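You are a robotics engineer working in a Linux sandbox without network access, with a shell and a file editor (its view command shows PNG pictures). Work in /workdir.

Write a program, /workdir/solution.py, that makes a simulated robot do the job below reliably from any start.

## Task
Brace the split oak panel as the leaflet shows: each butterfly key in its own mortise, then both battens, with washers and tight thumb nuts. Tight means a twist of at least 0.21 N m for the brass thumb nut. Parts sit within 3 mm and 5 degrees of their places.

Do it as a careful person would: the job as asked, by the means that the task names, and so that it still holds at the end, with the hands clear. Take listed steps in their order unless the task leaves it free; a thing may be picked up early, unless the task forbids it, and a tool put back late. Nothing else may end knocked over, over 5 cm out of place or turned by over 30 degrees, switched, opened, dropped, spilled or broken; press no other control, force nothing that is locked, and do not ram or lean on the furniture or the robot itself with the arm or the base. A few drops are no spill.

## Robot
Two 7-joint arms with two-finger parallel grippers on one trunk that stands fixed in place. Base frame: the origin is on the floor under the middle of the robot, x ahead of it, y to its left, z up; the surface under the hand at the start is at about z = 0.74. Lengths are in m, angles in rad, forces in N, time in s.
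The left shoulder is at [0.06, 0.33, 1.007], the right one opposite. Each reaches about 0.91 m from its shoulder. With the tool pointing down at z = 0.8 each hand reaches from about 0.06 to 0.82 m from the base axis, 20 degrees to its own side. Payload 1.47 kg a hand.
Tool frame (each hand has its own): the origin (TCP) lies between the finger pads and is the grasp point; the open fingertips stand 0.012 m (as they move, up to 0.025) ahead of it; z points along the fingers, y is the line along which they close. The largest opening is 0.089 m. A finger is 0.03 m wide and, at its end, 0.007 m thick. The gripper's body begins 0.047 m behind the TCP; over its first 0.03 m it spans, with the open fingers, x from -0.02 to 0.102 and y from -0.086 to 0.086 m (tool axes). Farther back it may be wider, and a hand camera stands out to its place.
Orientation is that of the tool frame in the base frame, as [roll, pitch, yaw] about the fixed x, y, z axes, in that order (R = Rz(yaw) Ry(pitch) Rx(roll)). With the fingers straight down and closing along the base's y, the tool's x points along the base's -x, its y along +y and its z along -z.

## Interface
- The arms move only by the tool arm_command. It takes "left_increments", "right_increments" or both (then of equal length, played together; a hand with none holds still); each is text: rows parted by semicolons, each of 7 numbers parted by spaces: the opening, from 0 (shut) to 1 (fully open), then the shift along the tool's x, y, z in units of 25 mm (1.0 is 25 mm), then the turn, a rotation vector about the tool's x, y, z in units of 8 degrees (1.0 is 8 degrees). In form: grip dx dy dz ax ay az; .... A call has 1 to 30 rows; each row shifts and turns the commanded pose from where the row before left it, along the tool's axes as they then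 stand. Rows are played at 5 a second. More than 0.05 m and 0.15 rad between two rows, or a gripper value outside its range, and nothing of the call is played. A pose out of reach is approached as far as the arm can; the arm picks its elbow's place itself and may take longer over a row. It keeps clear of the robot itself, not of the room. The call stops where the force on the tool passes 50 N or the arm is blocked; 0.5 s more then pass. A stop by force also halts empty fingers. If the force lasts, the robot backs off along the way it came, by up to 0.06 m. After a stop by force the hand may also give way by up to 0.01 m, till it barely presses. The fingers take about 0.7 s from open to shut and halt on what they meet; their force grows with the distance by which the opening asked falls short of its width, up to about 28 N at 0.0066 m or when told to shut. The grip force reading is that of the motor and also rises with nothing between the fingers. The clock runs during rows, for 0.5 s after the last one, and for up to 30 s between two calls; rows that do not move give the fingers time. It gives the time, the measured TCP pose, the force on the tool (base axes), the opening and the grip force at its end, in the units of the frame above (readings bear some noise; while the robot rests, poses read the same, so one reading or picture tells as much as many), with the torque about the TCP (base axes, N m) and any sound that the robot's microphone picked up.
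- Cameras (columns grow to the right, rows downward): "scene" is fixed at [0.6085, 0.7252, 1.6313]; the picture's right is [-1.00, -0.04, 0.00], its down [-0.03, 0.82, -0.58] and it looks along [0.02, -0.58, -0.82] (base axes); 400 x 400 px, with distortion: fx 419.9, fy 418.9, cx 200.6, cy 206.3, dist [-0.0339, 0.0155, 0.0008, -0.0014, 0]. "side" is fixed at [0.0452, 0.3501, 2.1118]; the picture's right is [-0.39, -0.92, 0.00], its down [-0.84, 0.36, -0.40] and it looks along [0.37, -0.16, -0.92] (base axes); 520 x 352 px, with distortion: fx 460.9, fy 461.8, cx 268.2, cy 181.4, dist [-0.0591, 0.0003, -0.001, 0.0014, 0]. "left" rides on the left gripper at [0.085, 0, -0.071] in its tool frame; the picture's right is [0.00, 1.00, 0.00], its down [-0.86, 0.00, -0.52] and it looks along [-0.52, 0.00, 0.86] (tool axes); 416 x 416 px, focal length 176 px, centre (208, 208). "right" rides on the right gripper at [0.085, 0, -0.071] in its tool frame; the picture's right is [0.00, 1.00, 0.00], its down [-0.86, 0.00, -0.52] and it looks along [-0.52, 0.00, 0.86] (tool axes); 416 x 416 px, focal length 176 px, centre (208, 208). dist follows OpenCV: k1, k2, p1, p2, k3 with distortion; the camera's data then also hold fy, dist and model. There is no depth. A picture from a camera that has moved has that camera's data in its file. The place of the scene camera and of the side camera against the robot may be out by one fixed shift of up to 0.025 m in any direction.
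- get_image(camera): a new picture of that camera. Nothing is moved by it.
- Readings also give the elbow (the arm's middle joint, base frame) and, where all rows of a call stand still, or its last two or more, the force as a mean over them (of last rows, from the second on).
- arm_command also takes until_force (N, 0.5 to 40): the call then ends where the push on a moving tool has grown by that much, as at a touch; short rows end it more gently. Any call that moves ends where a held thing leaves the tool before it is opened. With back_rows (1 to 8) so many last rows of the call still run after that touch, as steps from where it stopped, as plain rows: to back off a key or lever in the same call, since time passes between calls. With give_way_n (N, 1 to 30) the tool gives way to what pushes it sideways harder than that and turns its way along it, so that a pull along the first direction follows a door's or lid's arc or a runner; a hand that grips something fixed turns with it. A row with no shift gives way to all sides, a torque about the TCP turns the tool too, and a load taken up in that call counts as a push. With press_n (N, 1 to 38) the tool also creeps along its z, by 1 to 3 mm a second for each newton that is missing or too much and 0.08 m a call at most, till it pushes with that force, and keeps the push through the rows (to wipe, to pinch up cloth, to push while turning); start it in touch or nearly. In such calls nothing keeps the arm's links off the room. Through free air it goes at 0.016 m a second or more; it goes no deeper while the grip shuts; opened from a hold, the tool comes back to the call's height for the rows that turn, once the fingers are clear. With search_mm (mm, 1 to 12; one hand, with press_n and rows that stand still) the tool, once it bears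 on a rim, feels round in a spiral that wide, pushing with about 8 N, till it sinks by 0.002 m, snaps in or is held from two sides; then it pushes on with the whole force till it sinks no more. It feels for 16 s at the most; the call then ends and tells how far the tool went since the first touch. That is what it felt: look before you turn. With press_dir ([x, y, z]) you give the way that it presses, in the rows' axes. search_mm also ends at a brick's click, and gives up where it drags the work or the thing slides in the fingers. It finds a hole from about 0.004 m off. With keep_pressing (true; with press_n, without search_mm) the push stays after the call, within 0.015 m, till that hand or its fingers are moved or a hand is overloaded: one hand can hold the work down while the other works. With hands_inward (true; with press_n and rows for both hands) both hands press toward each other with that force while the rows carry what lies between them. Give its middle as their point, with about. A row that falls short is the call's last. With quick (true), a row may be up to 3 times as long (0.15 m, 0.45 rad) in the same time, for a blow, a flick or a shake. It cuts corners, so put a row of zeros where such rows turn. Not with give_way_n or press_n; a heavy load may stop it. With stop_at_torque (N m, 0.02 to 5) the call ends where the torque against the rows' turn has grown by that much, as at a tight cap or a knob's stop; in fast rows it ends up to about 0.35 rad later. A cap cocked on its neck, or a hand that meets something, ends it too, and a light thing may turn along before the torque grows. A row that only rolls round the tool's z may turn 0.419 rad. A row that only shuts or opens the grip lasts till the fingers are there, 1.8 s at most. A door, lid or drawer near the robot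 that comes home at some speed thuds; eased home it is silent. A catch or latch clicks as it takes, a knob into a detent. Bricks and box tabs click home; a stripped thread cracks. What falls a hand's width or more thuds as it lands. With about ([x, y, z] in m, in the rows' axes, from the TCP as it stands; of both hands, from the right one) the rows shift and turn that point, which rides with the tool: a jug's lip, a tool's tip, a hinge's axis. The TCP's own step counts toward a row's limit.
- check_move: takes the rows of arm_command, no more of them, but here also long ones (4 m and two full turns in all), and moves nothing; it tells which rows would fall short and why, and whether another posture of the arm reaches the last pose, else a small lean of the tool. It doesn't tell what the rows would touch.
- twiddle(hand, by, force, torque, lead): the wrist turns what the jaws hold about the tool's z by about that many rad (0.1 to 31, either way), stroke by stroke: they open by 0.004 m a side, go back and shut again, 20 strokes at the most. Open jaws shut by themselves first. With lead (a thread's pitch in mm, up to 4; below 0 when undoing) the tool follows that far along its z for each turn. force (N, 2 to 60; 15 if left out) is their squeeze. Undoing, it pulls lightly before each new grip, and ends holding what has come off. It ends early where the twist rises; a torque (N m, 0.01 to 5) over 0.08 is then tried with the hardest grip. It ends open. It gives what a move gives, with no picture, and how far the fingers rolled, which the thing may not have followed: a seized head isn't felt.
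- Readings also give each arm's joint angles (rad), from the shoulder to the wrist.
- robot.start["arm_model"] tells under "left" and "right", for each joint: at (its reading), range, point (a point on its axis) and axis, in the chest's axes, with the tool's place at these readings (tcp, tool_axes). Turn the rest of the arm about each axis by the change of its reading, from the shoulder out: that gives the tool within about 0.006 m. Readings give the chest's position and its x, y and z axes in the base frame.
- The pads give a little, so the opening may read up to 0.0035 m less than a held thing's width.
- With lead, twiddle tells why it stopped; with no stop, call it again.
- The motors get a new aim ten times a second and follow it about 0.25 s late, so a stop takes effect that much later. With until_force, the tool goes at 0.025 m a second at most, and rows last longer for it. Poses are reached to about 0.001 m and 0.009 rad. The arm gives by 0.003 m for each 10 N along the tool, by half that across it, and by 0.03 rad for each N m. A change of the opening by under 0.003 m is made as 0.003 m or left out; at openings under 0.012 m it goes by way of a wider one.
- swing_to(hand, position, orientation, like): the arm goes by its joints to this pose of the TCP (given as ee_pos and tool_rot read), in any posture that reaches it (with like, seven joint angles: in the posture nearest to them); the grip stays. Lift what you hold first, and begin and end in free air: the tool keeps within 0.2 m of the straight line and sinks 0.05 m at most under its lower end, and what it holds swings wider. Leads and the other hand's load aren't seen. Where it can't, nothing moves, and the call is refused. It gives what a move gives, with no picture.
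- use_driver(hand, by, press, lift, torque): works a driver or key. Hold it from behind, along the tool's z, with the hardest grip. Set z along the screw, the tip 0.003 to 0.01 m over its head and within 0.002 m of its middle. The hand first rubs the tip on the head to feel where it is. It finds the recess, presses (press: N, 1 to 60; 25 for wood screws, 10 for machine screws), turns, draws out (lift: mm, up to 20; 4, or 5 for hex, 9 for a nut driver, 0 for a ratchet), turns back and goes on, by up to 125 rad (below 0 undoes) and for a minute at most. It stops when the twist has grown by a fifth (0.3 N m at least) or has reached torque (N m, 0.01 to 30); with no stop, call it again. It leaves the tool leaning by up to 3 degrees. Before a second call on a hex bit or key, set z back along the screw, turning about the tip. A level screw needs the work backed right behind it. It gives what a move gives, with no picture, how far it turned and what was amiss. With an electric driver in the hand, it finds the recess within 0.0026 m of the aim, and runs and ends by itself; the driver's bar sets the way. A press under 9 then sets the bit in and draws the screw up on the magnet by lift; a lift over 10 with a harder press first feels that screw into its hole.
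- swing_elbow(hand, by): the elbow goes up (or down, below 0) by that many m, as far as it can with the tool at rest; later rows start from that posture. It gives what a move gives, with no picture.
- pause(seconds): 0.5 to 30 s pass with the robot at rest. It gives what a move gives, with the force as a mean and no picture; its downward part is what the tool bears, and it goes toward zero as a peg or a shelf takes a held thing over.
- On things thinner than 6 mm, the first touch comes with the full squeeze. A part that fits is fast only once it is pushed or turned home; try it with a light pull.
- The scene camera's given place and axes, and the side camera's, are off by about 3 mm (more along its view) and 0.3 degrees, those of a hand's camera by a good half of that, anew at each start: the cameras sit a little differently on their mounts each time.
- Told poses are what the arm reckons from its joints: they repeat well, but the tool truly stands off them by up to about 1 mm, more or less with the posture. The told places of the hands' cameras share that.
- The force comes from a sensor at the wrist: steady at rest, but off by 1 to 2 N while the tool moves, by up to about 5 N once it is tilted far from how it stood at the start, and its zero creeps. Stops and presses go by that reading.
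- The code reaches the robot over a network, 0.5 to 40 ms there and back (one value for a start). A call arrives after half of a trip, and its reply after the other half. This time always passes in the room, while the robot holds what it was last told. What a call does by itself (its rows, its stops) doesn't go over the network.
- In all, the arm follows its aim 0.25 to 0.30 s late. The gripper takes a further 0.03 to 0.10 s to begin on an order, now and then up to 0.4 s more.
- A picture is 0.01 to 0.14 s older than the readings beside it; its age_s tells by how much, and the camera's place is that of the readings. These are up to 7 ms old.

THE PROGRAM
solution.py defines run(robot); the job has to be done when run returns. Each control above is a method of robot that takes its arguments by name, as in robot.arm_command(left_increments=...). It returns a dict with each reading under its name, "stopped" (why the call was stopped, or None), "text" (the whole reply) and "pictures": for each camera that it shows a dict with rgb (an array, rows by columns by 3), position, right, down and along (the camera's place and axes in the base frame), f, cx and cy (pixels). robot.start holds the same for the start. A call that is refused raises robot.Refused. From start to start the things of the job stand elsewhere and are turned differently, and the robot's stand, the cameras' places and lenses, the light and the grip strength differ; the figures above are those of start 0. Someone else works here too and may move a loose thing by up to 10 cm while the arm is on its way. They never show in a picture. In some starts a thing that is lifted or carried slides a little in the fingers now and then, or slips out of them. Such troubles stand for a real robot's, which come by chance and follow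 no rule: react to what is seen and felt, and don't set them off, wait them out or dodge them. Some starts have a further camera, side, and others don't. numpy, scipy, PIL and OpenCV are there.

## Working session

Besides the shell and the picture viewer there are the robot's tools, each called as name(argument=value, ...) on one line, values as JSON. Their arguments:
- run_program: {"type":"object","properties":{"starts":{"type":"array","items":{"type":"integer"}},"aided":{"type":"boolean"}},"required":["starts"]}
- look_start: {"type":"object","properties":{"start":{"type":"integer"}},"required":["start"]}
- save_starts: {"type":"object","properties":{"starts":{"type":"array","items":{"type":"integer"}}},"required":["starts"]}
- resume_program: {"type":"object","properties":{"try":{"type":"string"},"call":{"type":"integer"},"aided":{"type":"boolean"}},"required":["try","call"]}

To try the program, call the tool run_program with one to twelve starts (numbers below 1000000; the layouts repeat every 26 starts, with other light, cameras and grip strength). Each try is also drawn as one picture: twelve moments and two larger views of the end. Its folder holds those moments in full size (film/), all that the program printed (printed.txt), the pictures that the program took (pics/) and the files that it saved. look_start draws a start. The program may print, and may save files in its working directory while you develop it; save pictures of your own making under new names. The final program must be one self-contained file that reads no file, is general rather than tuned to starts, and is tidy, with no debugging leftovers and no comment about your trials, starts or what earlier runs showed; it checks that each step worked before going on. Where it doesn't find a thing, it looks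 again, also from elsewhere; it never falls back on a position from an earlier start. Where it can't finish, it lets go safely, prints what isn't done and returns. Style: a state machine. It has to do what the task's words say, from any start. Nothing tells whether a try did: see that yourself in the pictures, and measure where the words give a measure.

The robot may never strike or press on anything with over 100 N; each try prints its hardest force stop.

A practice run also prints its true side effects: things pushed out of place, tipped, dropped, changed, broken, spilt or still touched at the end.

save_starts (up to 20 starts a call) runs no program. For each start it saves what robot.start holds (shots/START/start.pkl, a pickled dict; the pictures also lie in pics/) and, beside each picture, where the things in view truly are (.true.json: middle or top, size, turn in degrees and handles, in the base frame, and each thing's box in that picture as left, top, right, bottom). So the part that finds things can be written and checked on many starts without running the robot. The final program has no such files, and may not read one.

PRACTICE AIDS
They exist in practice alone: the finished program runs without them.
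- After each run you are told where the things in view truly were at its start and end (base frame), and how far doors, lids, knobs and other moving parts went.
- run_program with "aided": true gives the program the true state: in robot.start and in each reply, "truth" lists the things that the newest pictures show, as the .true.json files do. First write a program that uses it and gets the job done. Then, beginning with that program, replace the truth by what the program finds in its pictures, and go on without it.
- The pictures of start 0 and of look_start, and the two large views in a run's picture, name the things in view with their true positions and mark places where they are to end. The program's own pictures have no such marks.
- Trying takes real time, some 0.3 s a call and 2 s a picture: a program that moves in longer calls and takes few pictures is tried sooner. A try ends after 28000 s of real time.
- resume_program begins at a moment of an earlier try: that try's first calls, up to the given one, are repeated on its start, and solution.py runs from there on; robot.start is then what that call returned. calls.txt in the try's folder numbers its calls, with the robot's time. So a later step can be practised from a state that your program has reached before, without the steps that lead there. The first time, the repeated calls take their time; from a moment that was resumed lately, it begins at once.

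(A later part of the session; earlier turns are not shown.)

```bash
cd /workdir && ls && wc -l src/*.py dev/*.py && cat src/a_head.py src/b_view.py
```

```text
bak
dev
pics
runs
shots
solution.py
src
start0
v
   183 src/a_head.py
   206 src/b_view.py
   102 src/c_panel.py
   122 src/d_parts.py
   171 src/e_hands.py
   242 src/f_plan.py
   372 src/g_job.py
    16 dev/_resume.py
    69 dev/ba.py
    56 dev/base.py
    32 dev/e1.py
    24 dev/e2.py
    52 dev/e3.py
    18 dev/e4.py
    19 dev/e5.py
    38 dev/e6.py
    68 dev/log.py
    26 dev/resume.py
  1410 dev/sol.py
    23 dev/t_chamfer.py
    21 dev/t_detect.py
    17 dev/t_hold.py
    18 dev/t_hold2.py
    19 dev/t_hold3.py
    36 dev/t_panel.py
    26 dev/t_plan.py
    17 dev/t_z.py
    59 dev/util.py
    29 dev/x_nut.py
  3491 total
"""Brace the split oak panel: butterfly keys, battens, washers, thumb nuts.

Lengths are in metres and angles in radians. A pose is a 4 x 4 matrix. A part's own frame has
its origin in the middle of the part's underside, z up and x along its length.
"""
import copy
import math
from dataclasses import dataclass
from enum import Enum, auto
from functools import cached_property, lru_cache
from itertools import product

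import cv2
import numpy as np
from scipy.spatial.transform import Rotation

# --------------------------------------------------------------------------- the kit

TABLE_Z = 0.74
PANEL_SIZE = (0.200, 0.340)         # across and along the split
PANEL_HEIGHT = 0.030                # its top over the table
CRADLE_MARGIN = 0.013               # the mat and the corner blocks round the panel
MAT_HEIGHT, BLOCK_HEIGHT, BLOCK_LENGTH = 0.004, 0.015, 0.047
STUD_HEIGHT = 0.038
STUD_X, STUD_Y = 0.068, 0.085
MORTISE_DEPTH = 0.009
MORTISE_PLAY = np.array([0.0010, 0.0013, 0.0010])
NUT_LEAD_IN = 0.006                 # a nut slides this far down its stud before the thread takes
THREAD_PITCH_MM = 1.0
TIGHT = 0.21                        # N m
LEAFLET_WIDTH, LEAFLET_DEPTH, LEAFLET_HEIGHT = 0.418, 0.20, 0.27
LEAFLET_LEAN = 0.152                # its ridge stands this far behind its front edge


@dataclass(frozen=True)
class Shape:
    name: str
    kind: str
    length: float
    width: float
    height: float
    bevel: float
    waist: float = 0.0
    bore: float = 0.0
    collar: float = 0.0             # the height of the narrow neck under a nut's head

    @property
    def round(self):
        return self.kind in ("washer", "nut")


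KEYS = (Shape("extra large key", "key", 0.075, 0.0305, 0.022, 0.0012, waist=0.0128),
        Shape("medium key", "key", 0.053, 0.0240, 0.022, 0.0012, waist=0.0106),
        Shape("large key", "key", 0.064, 0.0273, 0.022, 0.0012, waist=0.0117),
        Shape("small key", "key", 0.042, 0.0207, 0.022, 0.0012, waist=0.0091))
MORTISE_Y = dict(zip(KEYS, (-0.138, -0.030, 0.028, 0.138)))
BATTEN = Shape("batten", "batten", 0.190, 0.026, 0.018, 0.0008, bore=0.0075)
WASHER = Shape("washer", "washer", 0.024, 0.024, 0.008, 0.0006, bore=0.007)
NUT = Shape("thumb nut", "nut", 0.028, 0.028, 0.016, 0.0010, bore=0.006, collar=0.0045)


# --------------------------------------------------------------------------- geometry

def pose(position=(0.0, 0.0, 0.0), turn=(0.0, 0.0, 0.0)):
    result = np.eye(4)
    result[:3, :3] = Rotation.from_rotvec(turn).as_matrix()
    result[:3, 3] = position
    return result


def flat(x, y, z, yaw=0.0):
    return pose((x, y, z), (0.0, 0.0, yaw))


def raised(frame, by):
    return flat(0.0, 0.0, by) @ frame


def apply(frame, points):
    return points @ frame[:3, :3].T + frame[:3, 3]


def heading(frame):
    return math.atan2(frame[1, 0], frame[0, 0])


def wrap(angle, period=2 * math.pi):
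    return (angle + period / 2) % period - period / 2


def unit(vectors):
    return vectors / (np.linalg.norm(vectors, axis=-1, keepdims=True) + 1e-12)


def ramp(values, low, high):
    return np.clip((values - low) / (high - low), 0.0, 1.0)


def at_height(points, z):
    return np.column_stack([points, np.full(len(points), z)])


def rectangle(length, width):
    return np.array([[-1, -1], [1, -1], [1, 1], [-1, 1]]) * [length / 2, width / 2]


def bow_tie(length, width, waist):
    return np.array([[-length, -width], [0, -waist], [length, -width],
                     [length, width], [0, waist], [-length, width]]) / 2


def circle(diameter, corners=32):
    angles = np.arange(corners) * 2 * math.pi / corners
    return np.column_stack([np.cos(angles), np.sin(angles)]) * diameter / 2


def outline(shape):
    """The part's outline from above, counter-clockwise."""
    if shape.round:
        return circle(shape.length)
    if shape.kind == "key":
        return bow_tie(shape.length, shape.width, shape.waist)
    return rectangle(shape.length, shape.width)


def bores(shape):
    """The middles of the part's holes."""
    return {"key": [], "batten": [(-STUD_X, 0.0), (STUD_X, 0.0)]}.get(shape.kind, [(0.0, 0.0)])


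def mortise(key):
    return bow_tie(*(np.array([key.length, key.width, key.waist]) + MORTISE_PLAY)) + [0.0, MORTISE_Y[key]]


def along_edges(polygon, z, spacing, margin=0.0):
    """Points on a polygon's sides, and the side's outward normal at each."""
    points, normals = [], []
    for a, b in zip(polygon, np.roll(polygon, -1, axis=0)):
        length = np.linalg.norm(b - a)
        count = max(1, round((length - 2 * margin) / spacing))
        shares = (margin + (np.arange(count) + 0.5) / count * (length - 2 * margin)) / length
        points.append(a + shares[:, None] * (b - a))
        normals.append(np.tile([b[1] - a[1], a[0] - b[0]], (count, 1)) / length)
    return at_height(np.concatenate(points), z), at_height(np.concatenate(normals), 0.0)


def box_corners(x, y, z):
    return np.array([[a, b, c] for a in x for b in y for c in z])


# --------------------------------------------------------------------------- the robot's build

SHOULDER = {"left": np.array([0.06, 0.33, 1.007]), "right": np.array([0.06, -0.33, 1.007])}
SIDE = {"left": 1, "right": -1}
WRIST_BACK, WRIST_OFFSET = 0.247, 0.076     # the wrist's centre behind the TCP and beside its axis
WRIST_NEAREST, WRIST_REACH = 0.21, 0.632    # from the shoulder, short of a folded and of a stretched arm
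MAX_OPENING = 0.089
FINGER_HALF_WIDTH = 0.0155


def fingertip(opening):
    """How far the fingertips stand ahead of the TCP: they swing on 55 mm links."""
    sine = (opening / 2 - 0.0085) / 0.055
    return 0.0254 - 0.055 * (1 - math.sqrt(1 - sine * sine))


def finger_blocks(opening):
    """Convex pieces of both fingers and their links, as corner points in the tool frame."""
    tip, inner = fingertip(opening), opening / 2
    width = (-FINGER_HALF_WIDTH, FINGER_HALF_WIDTH)
    blocks = []
    for side in (-1, 1):
        def section(y0, y1, z):
            return box_corners(width, (side * y0, side * y1), (z,))
        blocks.append(np.vstack([section(inner, inner + 0.007, tip), section(inner, inner + 0.008, tip - 0.017)]))
        blocks.append(np.vstack([section(inner, inner + 0.012, tip - 0.017), section(inner, inner + 0.018, tip - 0.045)]))
        blocks.append(np.vstack([section(inner, inner + 0.018, tip - 0.045), section(inner, inner + 0.044, tip - 0.070)]))
    return blocks


BODY_BLOCKS = [box_corners((-0.028, 0.035), (-0.046, 0.046), (-0.047, -0.085)),     # palm
               box_corners((-0.060, 0.045), (-0.050, 0.050), (-0.085, -0.300)),     # wrist
               box_corners((0.060, 0.115), (-0.022, 0.022), (-0.047, -0.100))]      # camera
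# --------------------------------------------------------------------------- pictures

CAMERA_MOUNT = np.array([[0.0, -0.8558, -0.5173, 0.085],      # a hand camera in its tool frame
                         [1.0, 0.0, 0.0, 0.0],
                         [0.0, -0.5173, 0.8558, -0.071],
                         [0.0, 0.0, 0.0, 1.0]])
GRIPPER_BODY_ROW = 340      # below this row a hand camera sees only its own gripper
TINTS = np.array([[1 / 3, 1, 0.5], [1 / 3, -1, 0.5], [1 / 3, 0, -1]], np.float32)  # light, red, yellow


class View:
    """A picture from a hand camera, with the tool's pose at that moment."""

    def __init__(self, picture, tool, opening, mount=CAMERA_MOUNT):
        self.rgb = np.asarray(picture["rgb"], np.float32)
        self.focal = picture["f"]
        self.centre = np.array([picture["cx"], picture["cy"]]) - 0.5
        self.tool, self.opening, self.mount = tool, opening, mount
        self.tint = np.log(cv2.GaussianBlur(self.rgb, (0, 0), 0.6) + 6.0) @ TINTS
        self.clear = np.zeros(self.rgb.shape[:2], np.uint8)
        self.clear[2:GRIPPER_BODY_ROW, 2:-2] = 1
        for block in finger_blocks(opening):
            self.hide(apply(tool, block))

    @property
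    def camera(self):
        return self.tool @ self.mount

    @cached_property
    def ground(self):
        """The prevailing tint round each pixel. Hidden pixels go alternately high and low, so they cancel."""
        scale, offset = np.float32([40, 250, 120]), np.float32([0, 100, 90])
        code = np.clip(self.tint * scale + offset, 1, 254).astype(np.uint8)
        rows, columns = np.nonzero(self.clear == 0)
        code[rows, columns] = ((rows + columns) % 2 * 255)[:, None]
        return (cv2.medianBlur(code, 81) + np.float32(0.5) - offset) / scale

    def project(self, points, camera=None):
        camera = self.camera if camera is None else camera
        local = (points - camera[:3, 3]) @ camera[:3, :3]
        return self.centre + self.focal * local[..., :2] / np.maximum(local[..., 2:], 1e-3)

    def hide(self, points):
        """Rule out the pixels covered by a convex thing with these corners."""
        pixels = np.clip(self.project(points), -3000, 3000)
        cv2.fillConvexPoly(self.clear, cv2.convexHull(np.round(pixels).astype(np.int32)), 0)

    def without(self, bodies):
        """The same view with these convex things ruled out."""
        other = copy.copy(self)
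        other.clear = self.clear.copy()
        other.__dict__.pop("ground", None)
        for corners in bodies:
            other.hide(corners)
        return other

    def sample(self, image, pixels, method=cv2.INTER_LINEAR):
        pixels = np.clip(pixels, -9, 9999).astype(np.float32)
        return cv2.remap(image, pixels.reshape(len(pixels), -1, 2), None, method).reshape(
            pixels.shape[:-1] + image.shape[2:])

    def sees(self, points):
        return self.sample(self.clear, self.project(points), cv2.INTER_NEAREST) > 0

    def from_above(self, image, grid, z):
        """An image laid on the level plane z, cell by cell, and which of the cells are in view."""
        pixels = self.project(grid.points(z))
        return self.sample(image, pixels), self.sample(self.clear, pixels, cv2.INTER_NEAREST) > 0


@dataclass(frozen=True)
class Grid:
    """Square cells over the table: rows go along x, columns along y."""
    x: float
    y: float
    rows: int
    columns: int
    cell: float

    @classmethod
    def around(cls, centre, half_x, half_y, cell):
        return cls(centre[0] - half_x, centre[1] - half_y,
                   round(2 * half_x / cell) + 1, round(2 * half_y / cell) + 1, cell)

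    def points(self, z):
        x, y = np.meshgrid(self.x + self.cell * np.arange(self.rows),
                           self.y + self.cell * np.arange(self.columns), indexing="ij")
        return np.stack([x, y, np.full_like(x, z)], axis=-1)

    def place(self, row, column):
        return np.array([self.x + row * self.cell, self.y + column * self.cell])

    def index(self, points):
        return (points[..., :2] - [self.x, self.y]) / self.cell

    def values(self, image, points):
        rows, columns = np.moveaxis(np.round(self.index(points)).astype(int), -1, 0)
        return image[np.clip(rows, 0, self.rows - 1), np.clip(columns, 0, self.columns - 1)]

    def paint(self, polygons, value=1.0, image=None):
        image = np.zeros((self.rows, self.columns), np.float32) if image is None else image
        for polygon in polygons:
            corners = np.round(self.index(polygon)[:, ::-1] * 16).astype(np.int32)
            cv2.fillPoly(image, [corners], float(value), shift=4)
        return image


def turned(polygon, yaw):
    return polygon @ flat(0, 0, 0, yaw)[:2, :2].T


# --------------------------------------------------------------------------- fitting edges

@dataclass
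class Edges:
    """Short pieces of a thing's edges in its own frame; normals point from light to dark if `signed`."""
    points: np.ndarray
    normals: np.ndarray
    spacing: float
    signed: bool = False
    caps: np.ndarray = None         # of a solid: 1 for pieces round its top, -1 for those round its underside
    creases: np.ndarray = None      # whether a piece shows between two faces in view, or else as an outline


def find_edges(view, edges, frame, reach):
    """Look across each edge piece, `reach` pixels each way, for the sharpest change of colour.

    Returns the pixels found, the edge normals in the picture and how sharp each change is.
    """
    points, normals = apply(frame, edges.points), edges.normals @ frame[:3, :3].T
    tangents = np.cross(frame[:3, 2], normals)
    middle = view.project(points)
    along = view.project(points + tangents * edges.spacing / 2) - middle
    across = unit(along[:, ::-1] * [1, -1])
    across *= np.sign(np.sum(across * (view.project(points + normals * 1e-3) - middle), axis=1))[:, None]
    step, lag = 0.25, 4
    offsets = np.arange(-reach - step * (lag + 1), reach + step * (lag + 1.5), step)
    pixels = (middle[:, None, None] + offsets[:, None, None] * across[:, None, None]
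              + np.linspace(-0.8, 0.8, 5)[:, None] * along[:, None, None])
    profile = np.sqrt(np.maximum(view.sample(view.rgb, pixels, cv2.INTER_CUBIC).mean(axis=2), 1.0))
    change = profile[:, :-2 * lag] - profile[:, 2 * lag:]
    if edges.signed:
        sharpness = change @ [0.8, 0.6, -0.2]
    else:
        grey = change.mean(axis=2, keepdims=True)
        sharpness = np.sqrt(3 * grey[..., 0] ** 2 + 6 * np.sum((change - grey) ** 2, axis=2))
    offsets = offsets[lag:-lag]
    best = np.argmax(sharpness[:, 1:-1] * (1 - 0.3 * (offsets[1:-1] / reach) ** 2), axis=1) + 1
    before, peak, after = (sharpness[np.arange(len(best)), best + k] for k in (-1, 0, 1))
    bend = np.minimum(before - 2 * peak + after, -1e-6)
    found = offsets[best] + step * np.clip((before - after) / (2 * bend), -1, 1)
    usable = view.sample(view.clear, middle[:, None] + np.array([-2.0, 0.0, 2.0])[:, None] * across[:, None],
                         cv2.INTER_NEAREST).all(axis=1)
    if edges.caps is not None:
        sight = unit(view.camera[:3, 3] - points)
        faces = (np.sum(sight * normals, axis=1) > 0.12).astype(int) + (sight @ frame[:3, 2] * edges.caps > 0.12)
        usable &= faces == 1 + edges.creases
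    return middle + found[:, None] * across, across, np.where(usable, np.maximum(peak, 1e-3), 0.0)


def solve(residuals, values, spread, rounds=4):
    """Robust Gauss-Newton. `residuals` gives pixel errors and their weights; `spread` holds values near 0."""
    for _ in range(rounds):
        errors, weights = residuals(values)
        slopes = np.column_stack([(residuals(values + 1e-5 * axis)[0] - errors) / 1e-5
                                  for axis in np.eye(len(values))])
        scale = max(0.4, 1.5 * np.median(np.abs(errors[weights > 0]))) if np.any(weights > 0) else 1.0
        weights = weights / (1 + (errors / scale) ** 2) ** 2 / scale ** 2
        values = values - np.linalg.solve(slopes.T @ (slopes * weights[:, None]) + np.diag(spread ** -2.0),
                                          slopes.T @ (weights * errors) + values / spread ** 2)
    return values


def edge_weights(sharpness, faint):
    return np.where(sharpness > faint, np.minimum(sharpness / (4 * faint), 1.0), 0.0)


@dataclass
class Fit:
    frame: np.ndarray
    match: float        # the share of the edges in view that lie where the fit puts them
    seen: float         # the share of the edges that is in view


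def fit_pose(views, edges, frame, spread, reaches, faint=0.25, in_hand=False):
    """Move `frame`, within `spread` (shifts and turns in its own axes), till its edges meet the pictures'.

    The frame of a thing `in_hand` is given in the tool's frame.
    """
    def frames(v):
        return [(view.tool if in_hand else np.eye(4)) @ frame @ pose(v[:3], v[3:]) for view in views]

    def residuals(v):
        return np.concatenate([np.sum((view.project(apply(there, edges.points)) - pixels) * across, axis=1)
                               for view, there, (pixels, across, _) in zip(views, frames(v), found)]), weights

    values = np.zeros(6)
    for turn, reach in enumerate((*reaches, 3.0)):
        found = [find_edges(view, edges, there, reach) for view, there in zip(views, frames(values))]
        sharpness = np.concatenate([each[2] for each in found])
        weights = edge_weights(sharpness, faint)
        if turn < len(reaches):
            values = solve(residuals, values, np.array(spread, float))
    good = (np.abs(residuals(values)[0]) < 1.0) & (sharpness > faint)
    return Fit(frame @ pose(values[:3], values[3:]), good.sum() / max(np.sum(sharpness > 0), 1),
               float(np.mean(sharpness > 0)))
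```

```bash
cd /workdir && cat src/c_panel.py src/d_parts.py
```

```text
# --------------------------------------------------------------------------- the panel

def panel_edges(open_mortises):
    """The panel's rim and its empty mortises, in a frame on the middle of its top."""
    points, normals = along_edges(rectangle(*PANEL_SIZE), 0.0, 0.006, margin=0.045)
    for key in open_mortises:
        more, outward = along_edges(mortise(key), 0.0, 0.005, margin=0.002)
        points, normals = np.vstack([points, more]), np.vstack([normals, -outward])
    return Edges(points, normals, 0.005, signed=True)


def studs(panel):
    """A level frame on the top of each stud."""
    return [panel @ flat(sx * STUD_X, sy * STUD_Y, STUD_HEIGHT) for sy in (-1, 1) for sx in (1, -1)]


def find_panel(view):
    """Search a picture for the oak board with its four mortises; its frame, or None."""
    grid = Grid.around((0.60, 0.10), 0.50, 0.70, 0.004)
    z = TABLE_Z + PANEL_HEIGHT
    warmth, seen = view.from_above(view.rgb[..., 0] - view.rgb[..., 2], grid, z)
    low, high = np.percentile(warmth[seen], [40, 98])
    oak = np.where(seen, np.clip((warmth - (low + high) / 2) / (high - low) * 4, -1, 1), 0).astype(np.float32)
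    patch = Grid.around((0, 0), 0.24, 0.24, grid.cell)
    guesses = []
    for yaw in np.radians(np.arange(-90, 90, 3)):
        template = patch.paint([turned(rectangle(*np.add(PANEL_SIZE, 0.07)), yaw)], -1.0)
        patch.paint([turned(rectangle(*PANEL_SIZE), yaw)], 1.0, template)
        patch.paint([turned(mortise(key), yaw) for key in KEYS], -1.0, template)
        _, score, _, (column, row) = cv2.minMaxLoc(cv2.filter2D(oak, -1, template, borderType=cv2.BORDER_CONSTANT))
        guesses.append((score, yaw, *grid.place(row, column)))
    _, yaw, x, y = max(guesses)
    fits = [fit_pose([view], panel_edges(KEYS), flat(x, y, z, yaw + turn), (0.01, 0.01, 0.003, 0.004, 0.004, 0.05),
                     (6, 4, 2.5), faint=0.6) for turn in (0.0, math.pi)]
    best = max(fits, key=lambda fit: fit.match)
    if best.match < 0.8 or best.seen < 0.5:
        return None
    return flat(*best.frame[:3, 3], heading(best.frame))


def calibrate(views, panel, open_mortises):
    """Fit the camera's true mount and the panel's frame to pictures taken at different wrist angles."""
    edges = panel_edges(open_mortises)
    spread = np.array([0.003] * 3 + [0.006] * 3 + [0.01, 0.01, 0.003, 0.05, 1.0])
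    values = np.zeros(11)      # the mount's error, the panel's shift and turn, and how far edges look displaced

    def unpack(v):
        return CAMERA_MOUNT @ pose(v[:3], v[3:6]), panel @ flat(*v[6:10])

    for reach in (7, 4, 2.5):
        mount, frame = unpack(values)
        for view in views:
            view.mount = mount
        found = [find_edges(view, edges, frame, reach) for view in views]
        weights = np.concatenate([edge_weights(sharpness, 0.6) for _, _, sharpness in found])

        def residuals(v):
            mount, frame = unpack(v)
            points = apply(frame, edges.points)
            return np.concatenate([np.sum((view.project(points, view.tool @ mount) - pixels) * across, axis=1)
                                   for view, (pixels, across, _) in zip(views, found)]) + v[10], weights

        values = solve(residuals, values, spread)
    errors = np.abs(residuals(values)[0][weights > 0])
    if len(errors) < 150 or np.median(errors) > 0.6:
        return None
    return unpack(values)


def panel_corners(panel, margin=0.0):
    rim = rectangle(*np.add(PANEL_SIZE, 2 * margin))
    return apply(panel, np.vstack([at_height(rim, 0.0), at_height(rim, -PANEL_HEIGHT)]))


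# --------------------------------------------------------------------------- the leaflet

def leaflet_corners(leaflet):
    """The leaflet stands like a tent; its frame lies mid-way along its front edge, x pointing into it."""
    width = (-LEAFLET_WIDTH / 2, LEAFLET_WIDTH / 2)
    return apply(leaflet, np.vstack([box_corners((0.0, LEAFLET_DEPTH), width, (0.0,)),
                                     box_corners((LEAFLET_LEAN,), width, (LEAFLET_HEIGHT,))]))


def find_leaflet(views, panel):
    """Search for the long white edge where the leaflet meets the table; its frame, or None."""
    grid = Grid.around(panel[:2, 3], 0.5, 0.5, 0.003)
    total, count = 0.0, 0.01
    for view in views:
        light, seen = view.from_above(view.rgb[..., 2], grid, TABLE_Z)
        white = ramp(light / np.percentile(light[seen], 30), 1.8, 2.6)
        total, count = total + np.where(seen, 2 * white - 1, 0), count + seen
    white = (total / count).astype(np.float32)
    patch = Grid.around((0, 0), 0.27, 0.27, grid.cell)
    guesses = []
    for yaw in np.radians(np.arange(-30, 31)):
        front = patch.paint([turned(rectangle(0.03, LEAFLET_WIDTH + 0.08), yaw)])
        paper = patch.paint([turned(rectangle(0.015, LEAFLET_WIDTH) + [0.0075, 0.0], yaw)])
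        template = paper / paper.sum() - front * (1 - paper) / np.sum(front * (1 - paper))
        _, score, _, (column, row) = cv2.minMaxLoc(cv2.filter2D(white, -1, template, borderType=cv2.BORDER_CONSTANT))
        guesses.append((score, yaw, *grid.place(row, column)))
    score, yaw, x, y = max(guesses)
    return flat(x, y, TABLE_Z, yaw) @ flat(-grid.cell, 0.0, 0.0) if score > 1.0 else None
# --------------------------------------------------------------------------- the loose parts

@dataclass(eq=False)
class Part:
    shape: Shape
    frame: np.ndarray
    score: float = 0.0

    @property
    def position(self):
        return self.frame[:2, 3]

    @property
    def footprint(self):
        return apply(self.frame, at_height(outline(self.shape), 0.0))[:, :2]


def likeness(kind, contrast):
    """How well a tint, taken against the ground round it, suits the top of a part of this kind."""
    light, red, yellow = np.moveaxis(contrast, -1, 0)
    if kind == "key":
        return (ramp(red + 0.3 * light, 0.02, 0.07) * ramp(light, 0.65, 0.45)
                * ramp(red, 0.45, 0.3) * ramp(yellow, 0.5, 0.35))
    if kind == "batten":
        return ramp(light, 0.2, 0.45) * ramp(yellow, 0.5, 0.35) * ramp(yellow, -0.1, 0.0)
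    if kind == "washer":
        return ramp(light, 0.35, 0.7) * ramp(yellow, 0.0, -0.08)
    return ramp(yellow + 0.5 * light, 0.3, 0.5) * ramp(yellow, -0.1, 0.03) * ramp(red, 0.45, 0.3)


def evidence(views, kind, grid, z):
    """Blend the views on the plane z: likeness, and the edges' directions as doubled angles."""
    total, weights = np.zeros((grid.rows, grid.columns, 3), np.float32), 0.0
    for view in views:
        tint, seen = view.from_above(view.tint, grid, z)
        ground, _ = view.from_above(view.ground, grid, z)
        down, across = (cv2.Sobel(tint * np.float32([1, 2, 0.7]), -1, *order, scale=1 / 8) for order in ((0, 1), (1, 0)))
        a, b, c = (np.sum(p * q, axis=2) for p, q in ((down, down), (down, across), (across, across)))
        strength = a + c + (grid.cell * 9) ** 2
        rays = unit(grid.points(z) - view.camera[:3, 3])
        weight = (cv2.erode(seen.astype(np.uint8), None) * rays[..., 2] ** 4).astype(np.float32)[..., None]
        total += weight * np.dstack([likeness(kind, tint - ground), (a - c) / strength, 2 * b / strength])
        weights = weights + weight
    return total / (weights + 0.01)


def template(shape, yaw, cell):
    """What `evidence` shows of a part's top: like inside and unlike round it, with edges between."""
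    reach = cell * math.ceil((math.hypot(shape.length, shape.width) / 2 + 0.008) / cell)
    fine = Grid.around((0, 0), reach + cell / 3, reach + cell / 3, cell / 3)
    top = fine.paint([turned(outline(shape), yaw)])
    fine.paint([turned(circle(shape.bore) + middle, yaw) for middle in bores(shape)], 0.0, top)
    solid = top.astype(np.uint8)
    depth = (cv2.distanceTransform(solid, cv2.DIST_L2, 5) - cv2.distanceTransform(1 - solid, cv2.DIST_L2, 5)) * fine.cell
    inside, outside = (depth > 0.001) & (depth < 0.008), (depth < -0.001) & (depth > -0.007)
    down, across = np.gradient(cv2.GaussianBlur(top, (0, 0), 1.5))
    slope = np.hypot(down, across) + 1e-9
    layers = np.dstack([inside / inside.sum() - outside / outside.sum(),
                        (down ** 2 - across ** 2) / slope / slope.sum(), 2 * down * across / slope / slope.sum()])
    return 9 * cv2.resize(layers.astype(np.float32), None, fx=1 / 3, fy=1 / 3, interpolation=cv2.INTER_AREA)


def match(views, shapes, grid, base=TABLE_Z):
    """Where parts of these shapes, all of one kind, may lie on the level `base`: best first, none overlapping."""
    layers = cv2.split(evidence(views, shapes[0].kind, grid, base + shapes[0].height))
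    found = []
    for shape in shapes:
        yaws = np.linspace(0, math.pi, 1 if shape.round else round(shape.length / grid.cell), endpoint=False)
        best, best_yaw = np.zeros_like(layers[0]), np.zeros_like(layers[0])
        for yaw in yaws:
            like, *edge = (cv2.filter2D(layer, -1, kernel, borderType=cv2.BORDER_CONSTANT)
                           for layer, kernel in zip(layers, cv2.split(template(shape, yaw, grid.cell))))
            score = np.sqrt(np.maximum(like, 0) * np.maximum(sum(edge), 0))
            best_yaw[score > best], best = yaw, np.maximum(score, best)
        for row, column in zip(*np.nonzero((best == cv2.dilate(best, np.ones((9, 9)))) & (best > 0.25))):
            found.append(Part(shape, flat(*grid.place(row, column), base, best_yaw[row, column]), best[row, column]))
    kept = []
    for part in sorted(found, key=lambda part: -part.score):
        if not any(overlap(part, other) for other in kept):
            kept.append(part)
    return kept


def overlap(part, other):
    hulls = [cv2.convexHull(np.float32(each.footprint * 1000)) for each in (part, other)]
    return cv2.intersectConvexConvex(*hulls)[0] > 0.15 * min(map(cv2.contourArea, hulls))


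@lru_cache(maxsize=None)
def part_edges(shape):
    """The rims and bores of a part's top and underside. Of a bevel, the middle makes the outline."""
    spacing, margin = (0.0025, 0.0) if shape.round else (0.004, 0.002)
    rims = [(circle(shape.length, 28) if shape.round else outline(shape), shape.bevel)]
    rims += [(circle(shape.bore, 12)[::-1] + middle, 0.0) for middle in bores(shape)]
    pieces = []
    for (rim, bevel), (z, cap), crease in product(rims, ((shape.collar, -1), (shape.height, 1)), (False, True)):
        points, normals = along_edges(rim, z - cap * bevel * (1 if crease else 0.5), spacing, margin * bool(bevel))
        pieces.append((points - normals * bevel * (0 if crease else 0.5), normals,
                       np.full(len(points), cap), np.full(len(points), crease)))
    points, normals, caps, creases = map(np.concatenate, zip(*pieces))
    return Edges(points, normals, spacing * 0.7, caps=caps, creases=creases)


def solid(part, grow=0.0):
    """The corners of a convex body round a part."""
    rim = outline(part.shape)
    rim = rim + grow * np.sign(rim)
    return apply(part.frame, np.vstack([at_height(rim, 0.0), at_height(rim, part.shape.height)]))


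def bare_table(views, panel, grid):
    """For each cell, how surely it shows the bare wood of the table that the panel lies on."""
    around = apply(panel, along_edges(rectangle(*np.add(PANEL_SIZE, 0.14)), -PANEL_HEIGHT, 0.004)[0])
    total, weights = 0.0, 0.02
    for view in views:
        samples = view.sample(view.ground, view.project(around))[view.sees(around)]
        if len(samples) >= 20:
            tint, seen = view.from_above(view.tint, grid, TABLE_Z)
            bare = np.all(np.abs(tint - np.median(samples, axis=0)) < [0.55, 0.06, 0.13], axis=2)
            weight = seen * unit(grid.points(TABLE_Z) - view.camera[:3, 3])[..., 2] ** 4
            total, weights = total + weight * bare, weights + weight
    return cv2.medianBlur(np.float32(np.zeros((grid.rows, grid.columns)) + total / weights), 5)
```

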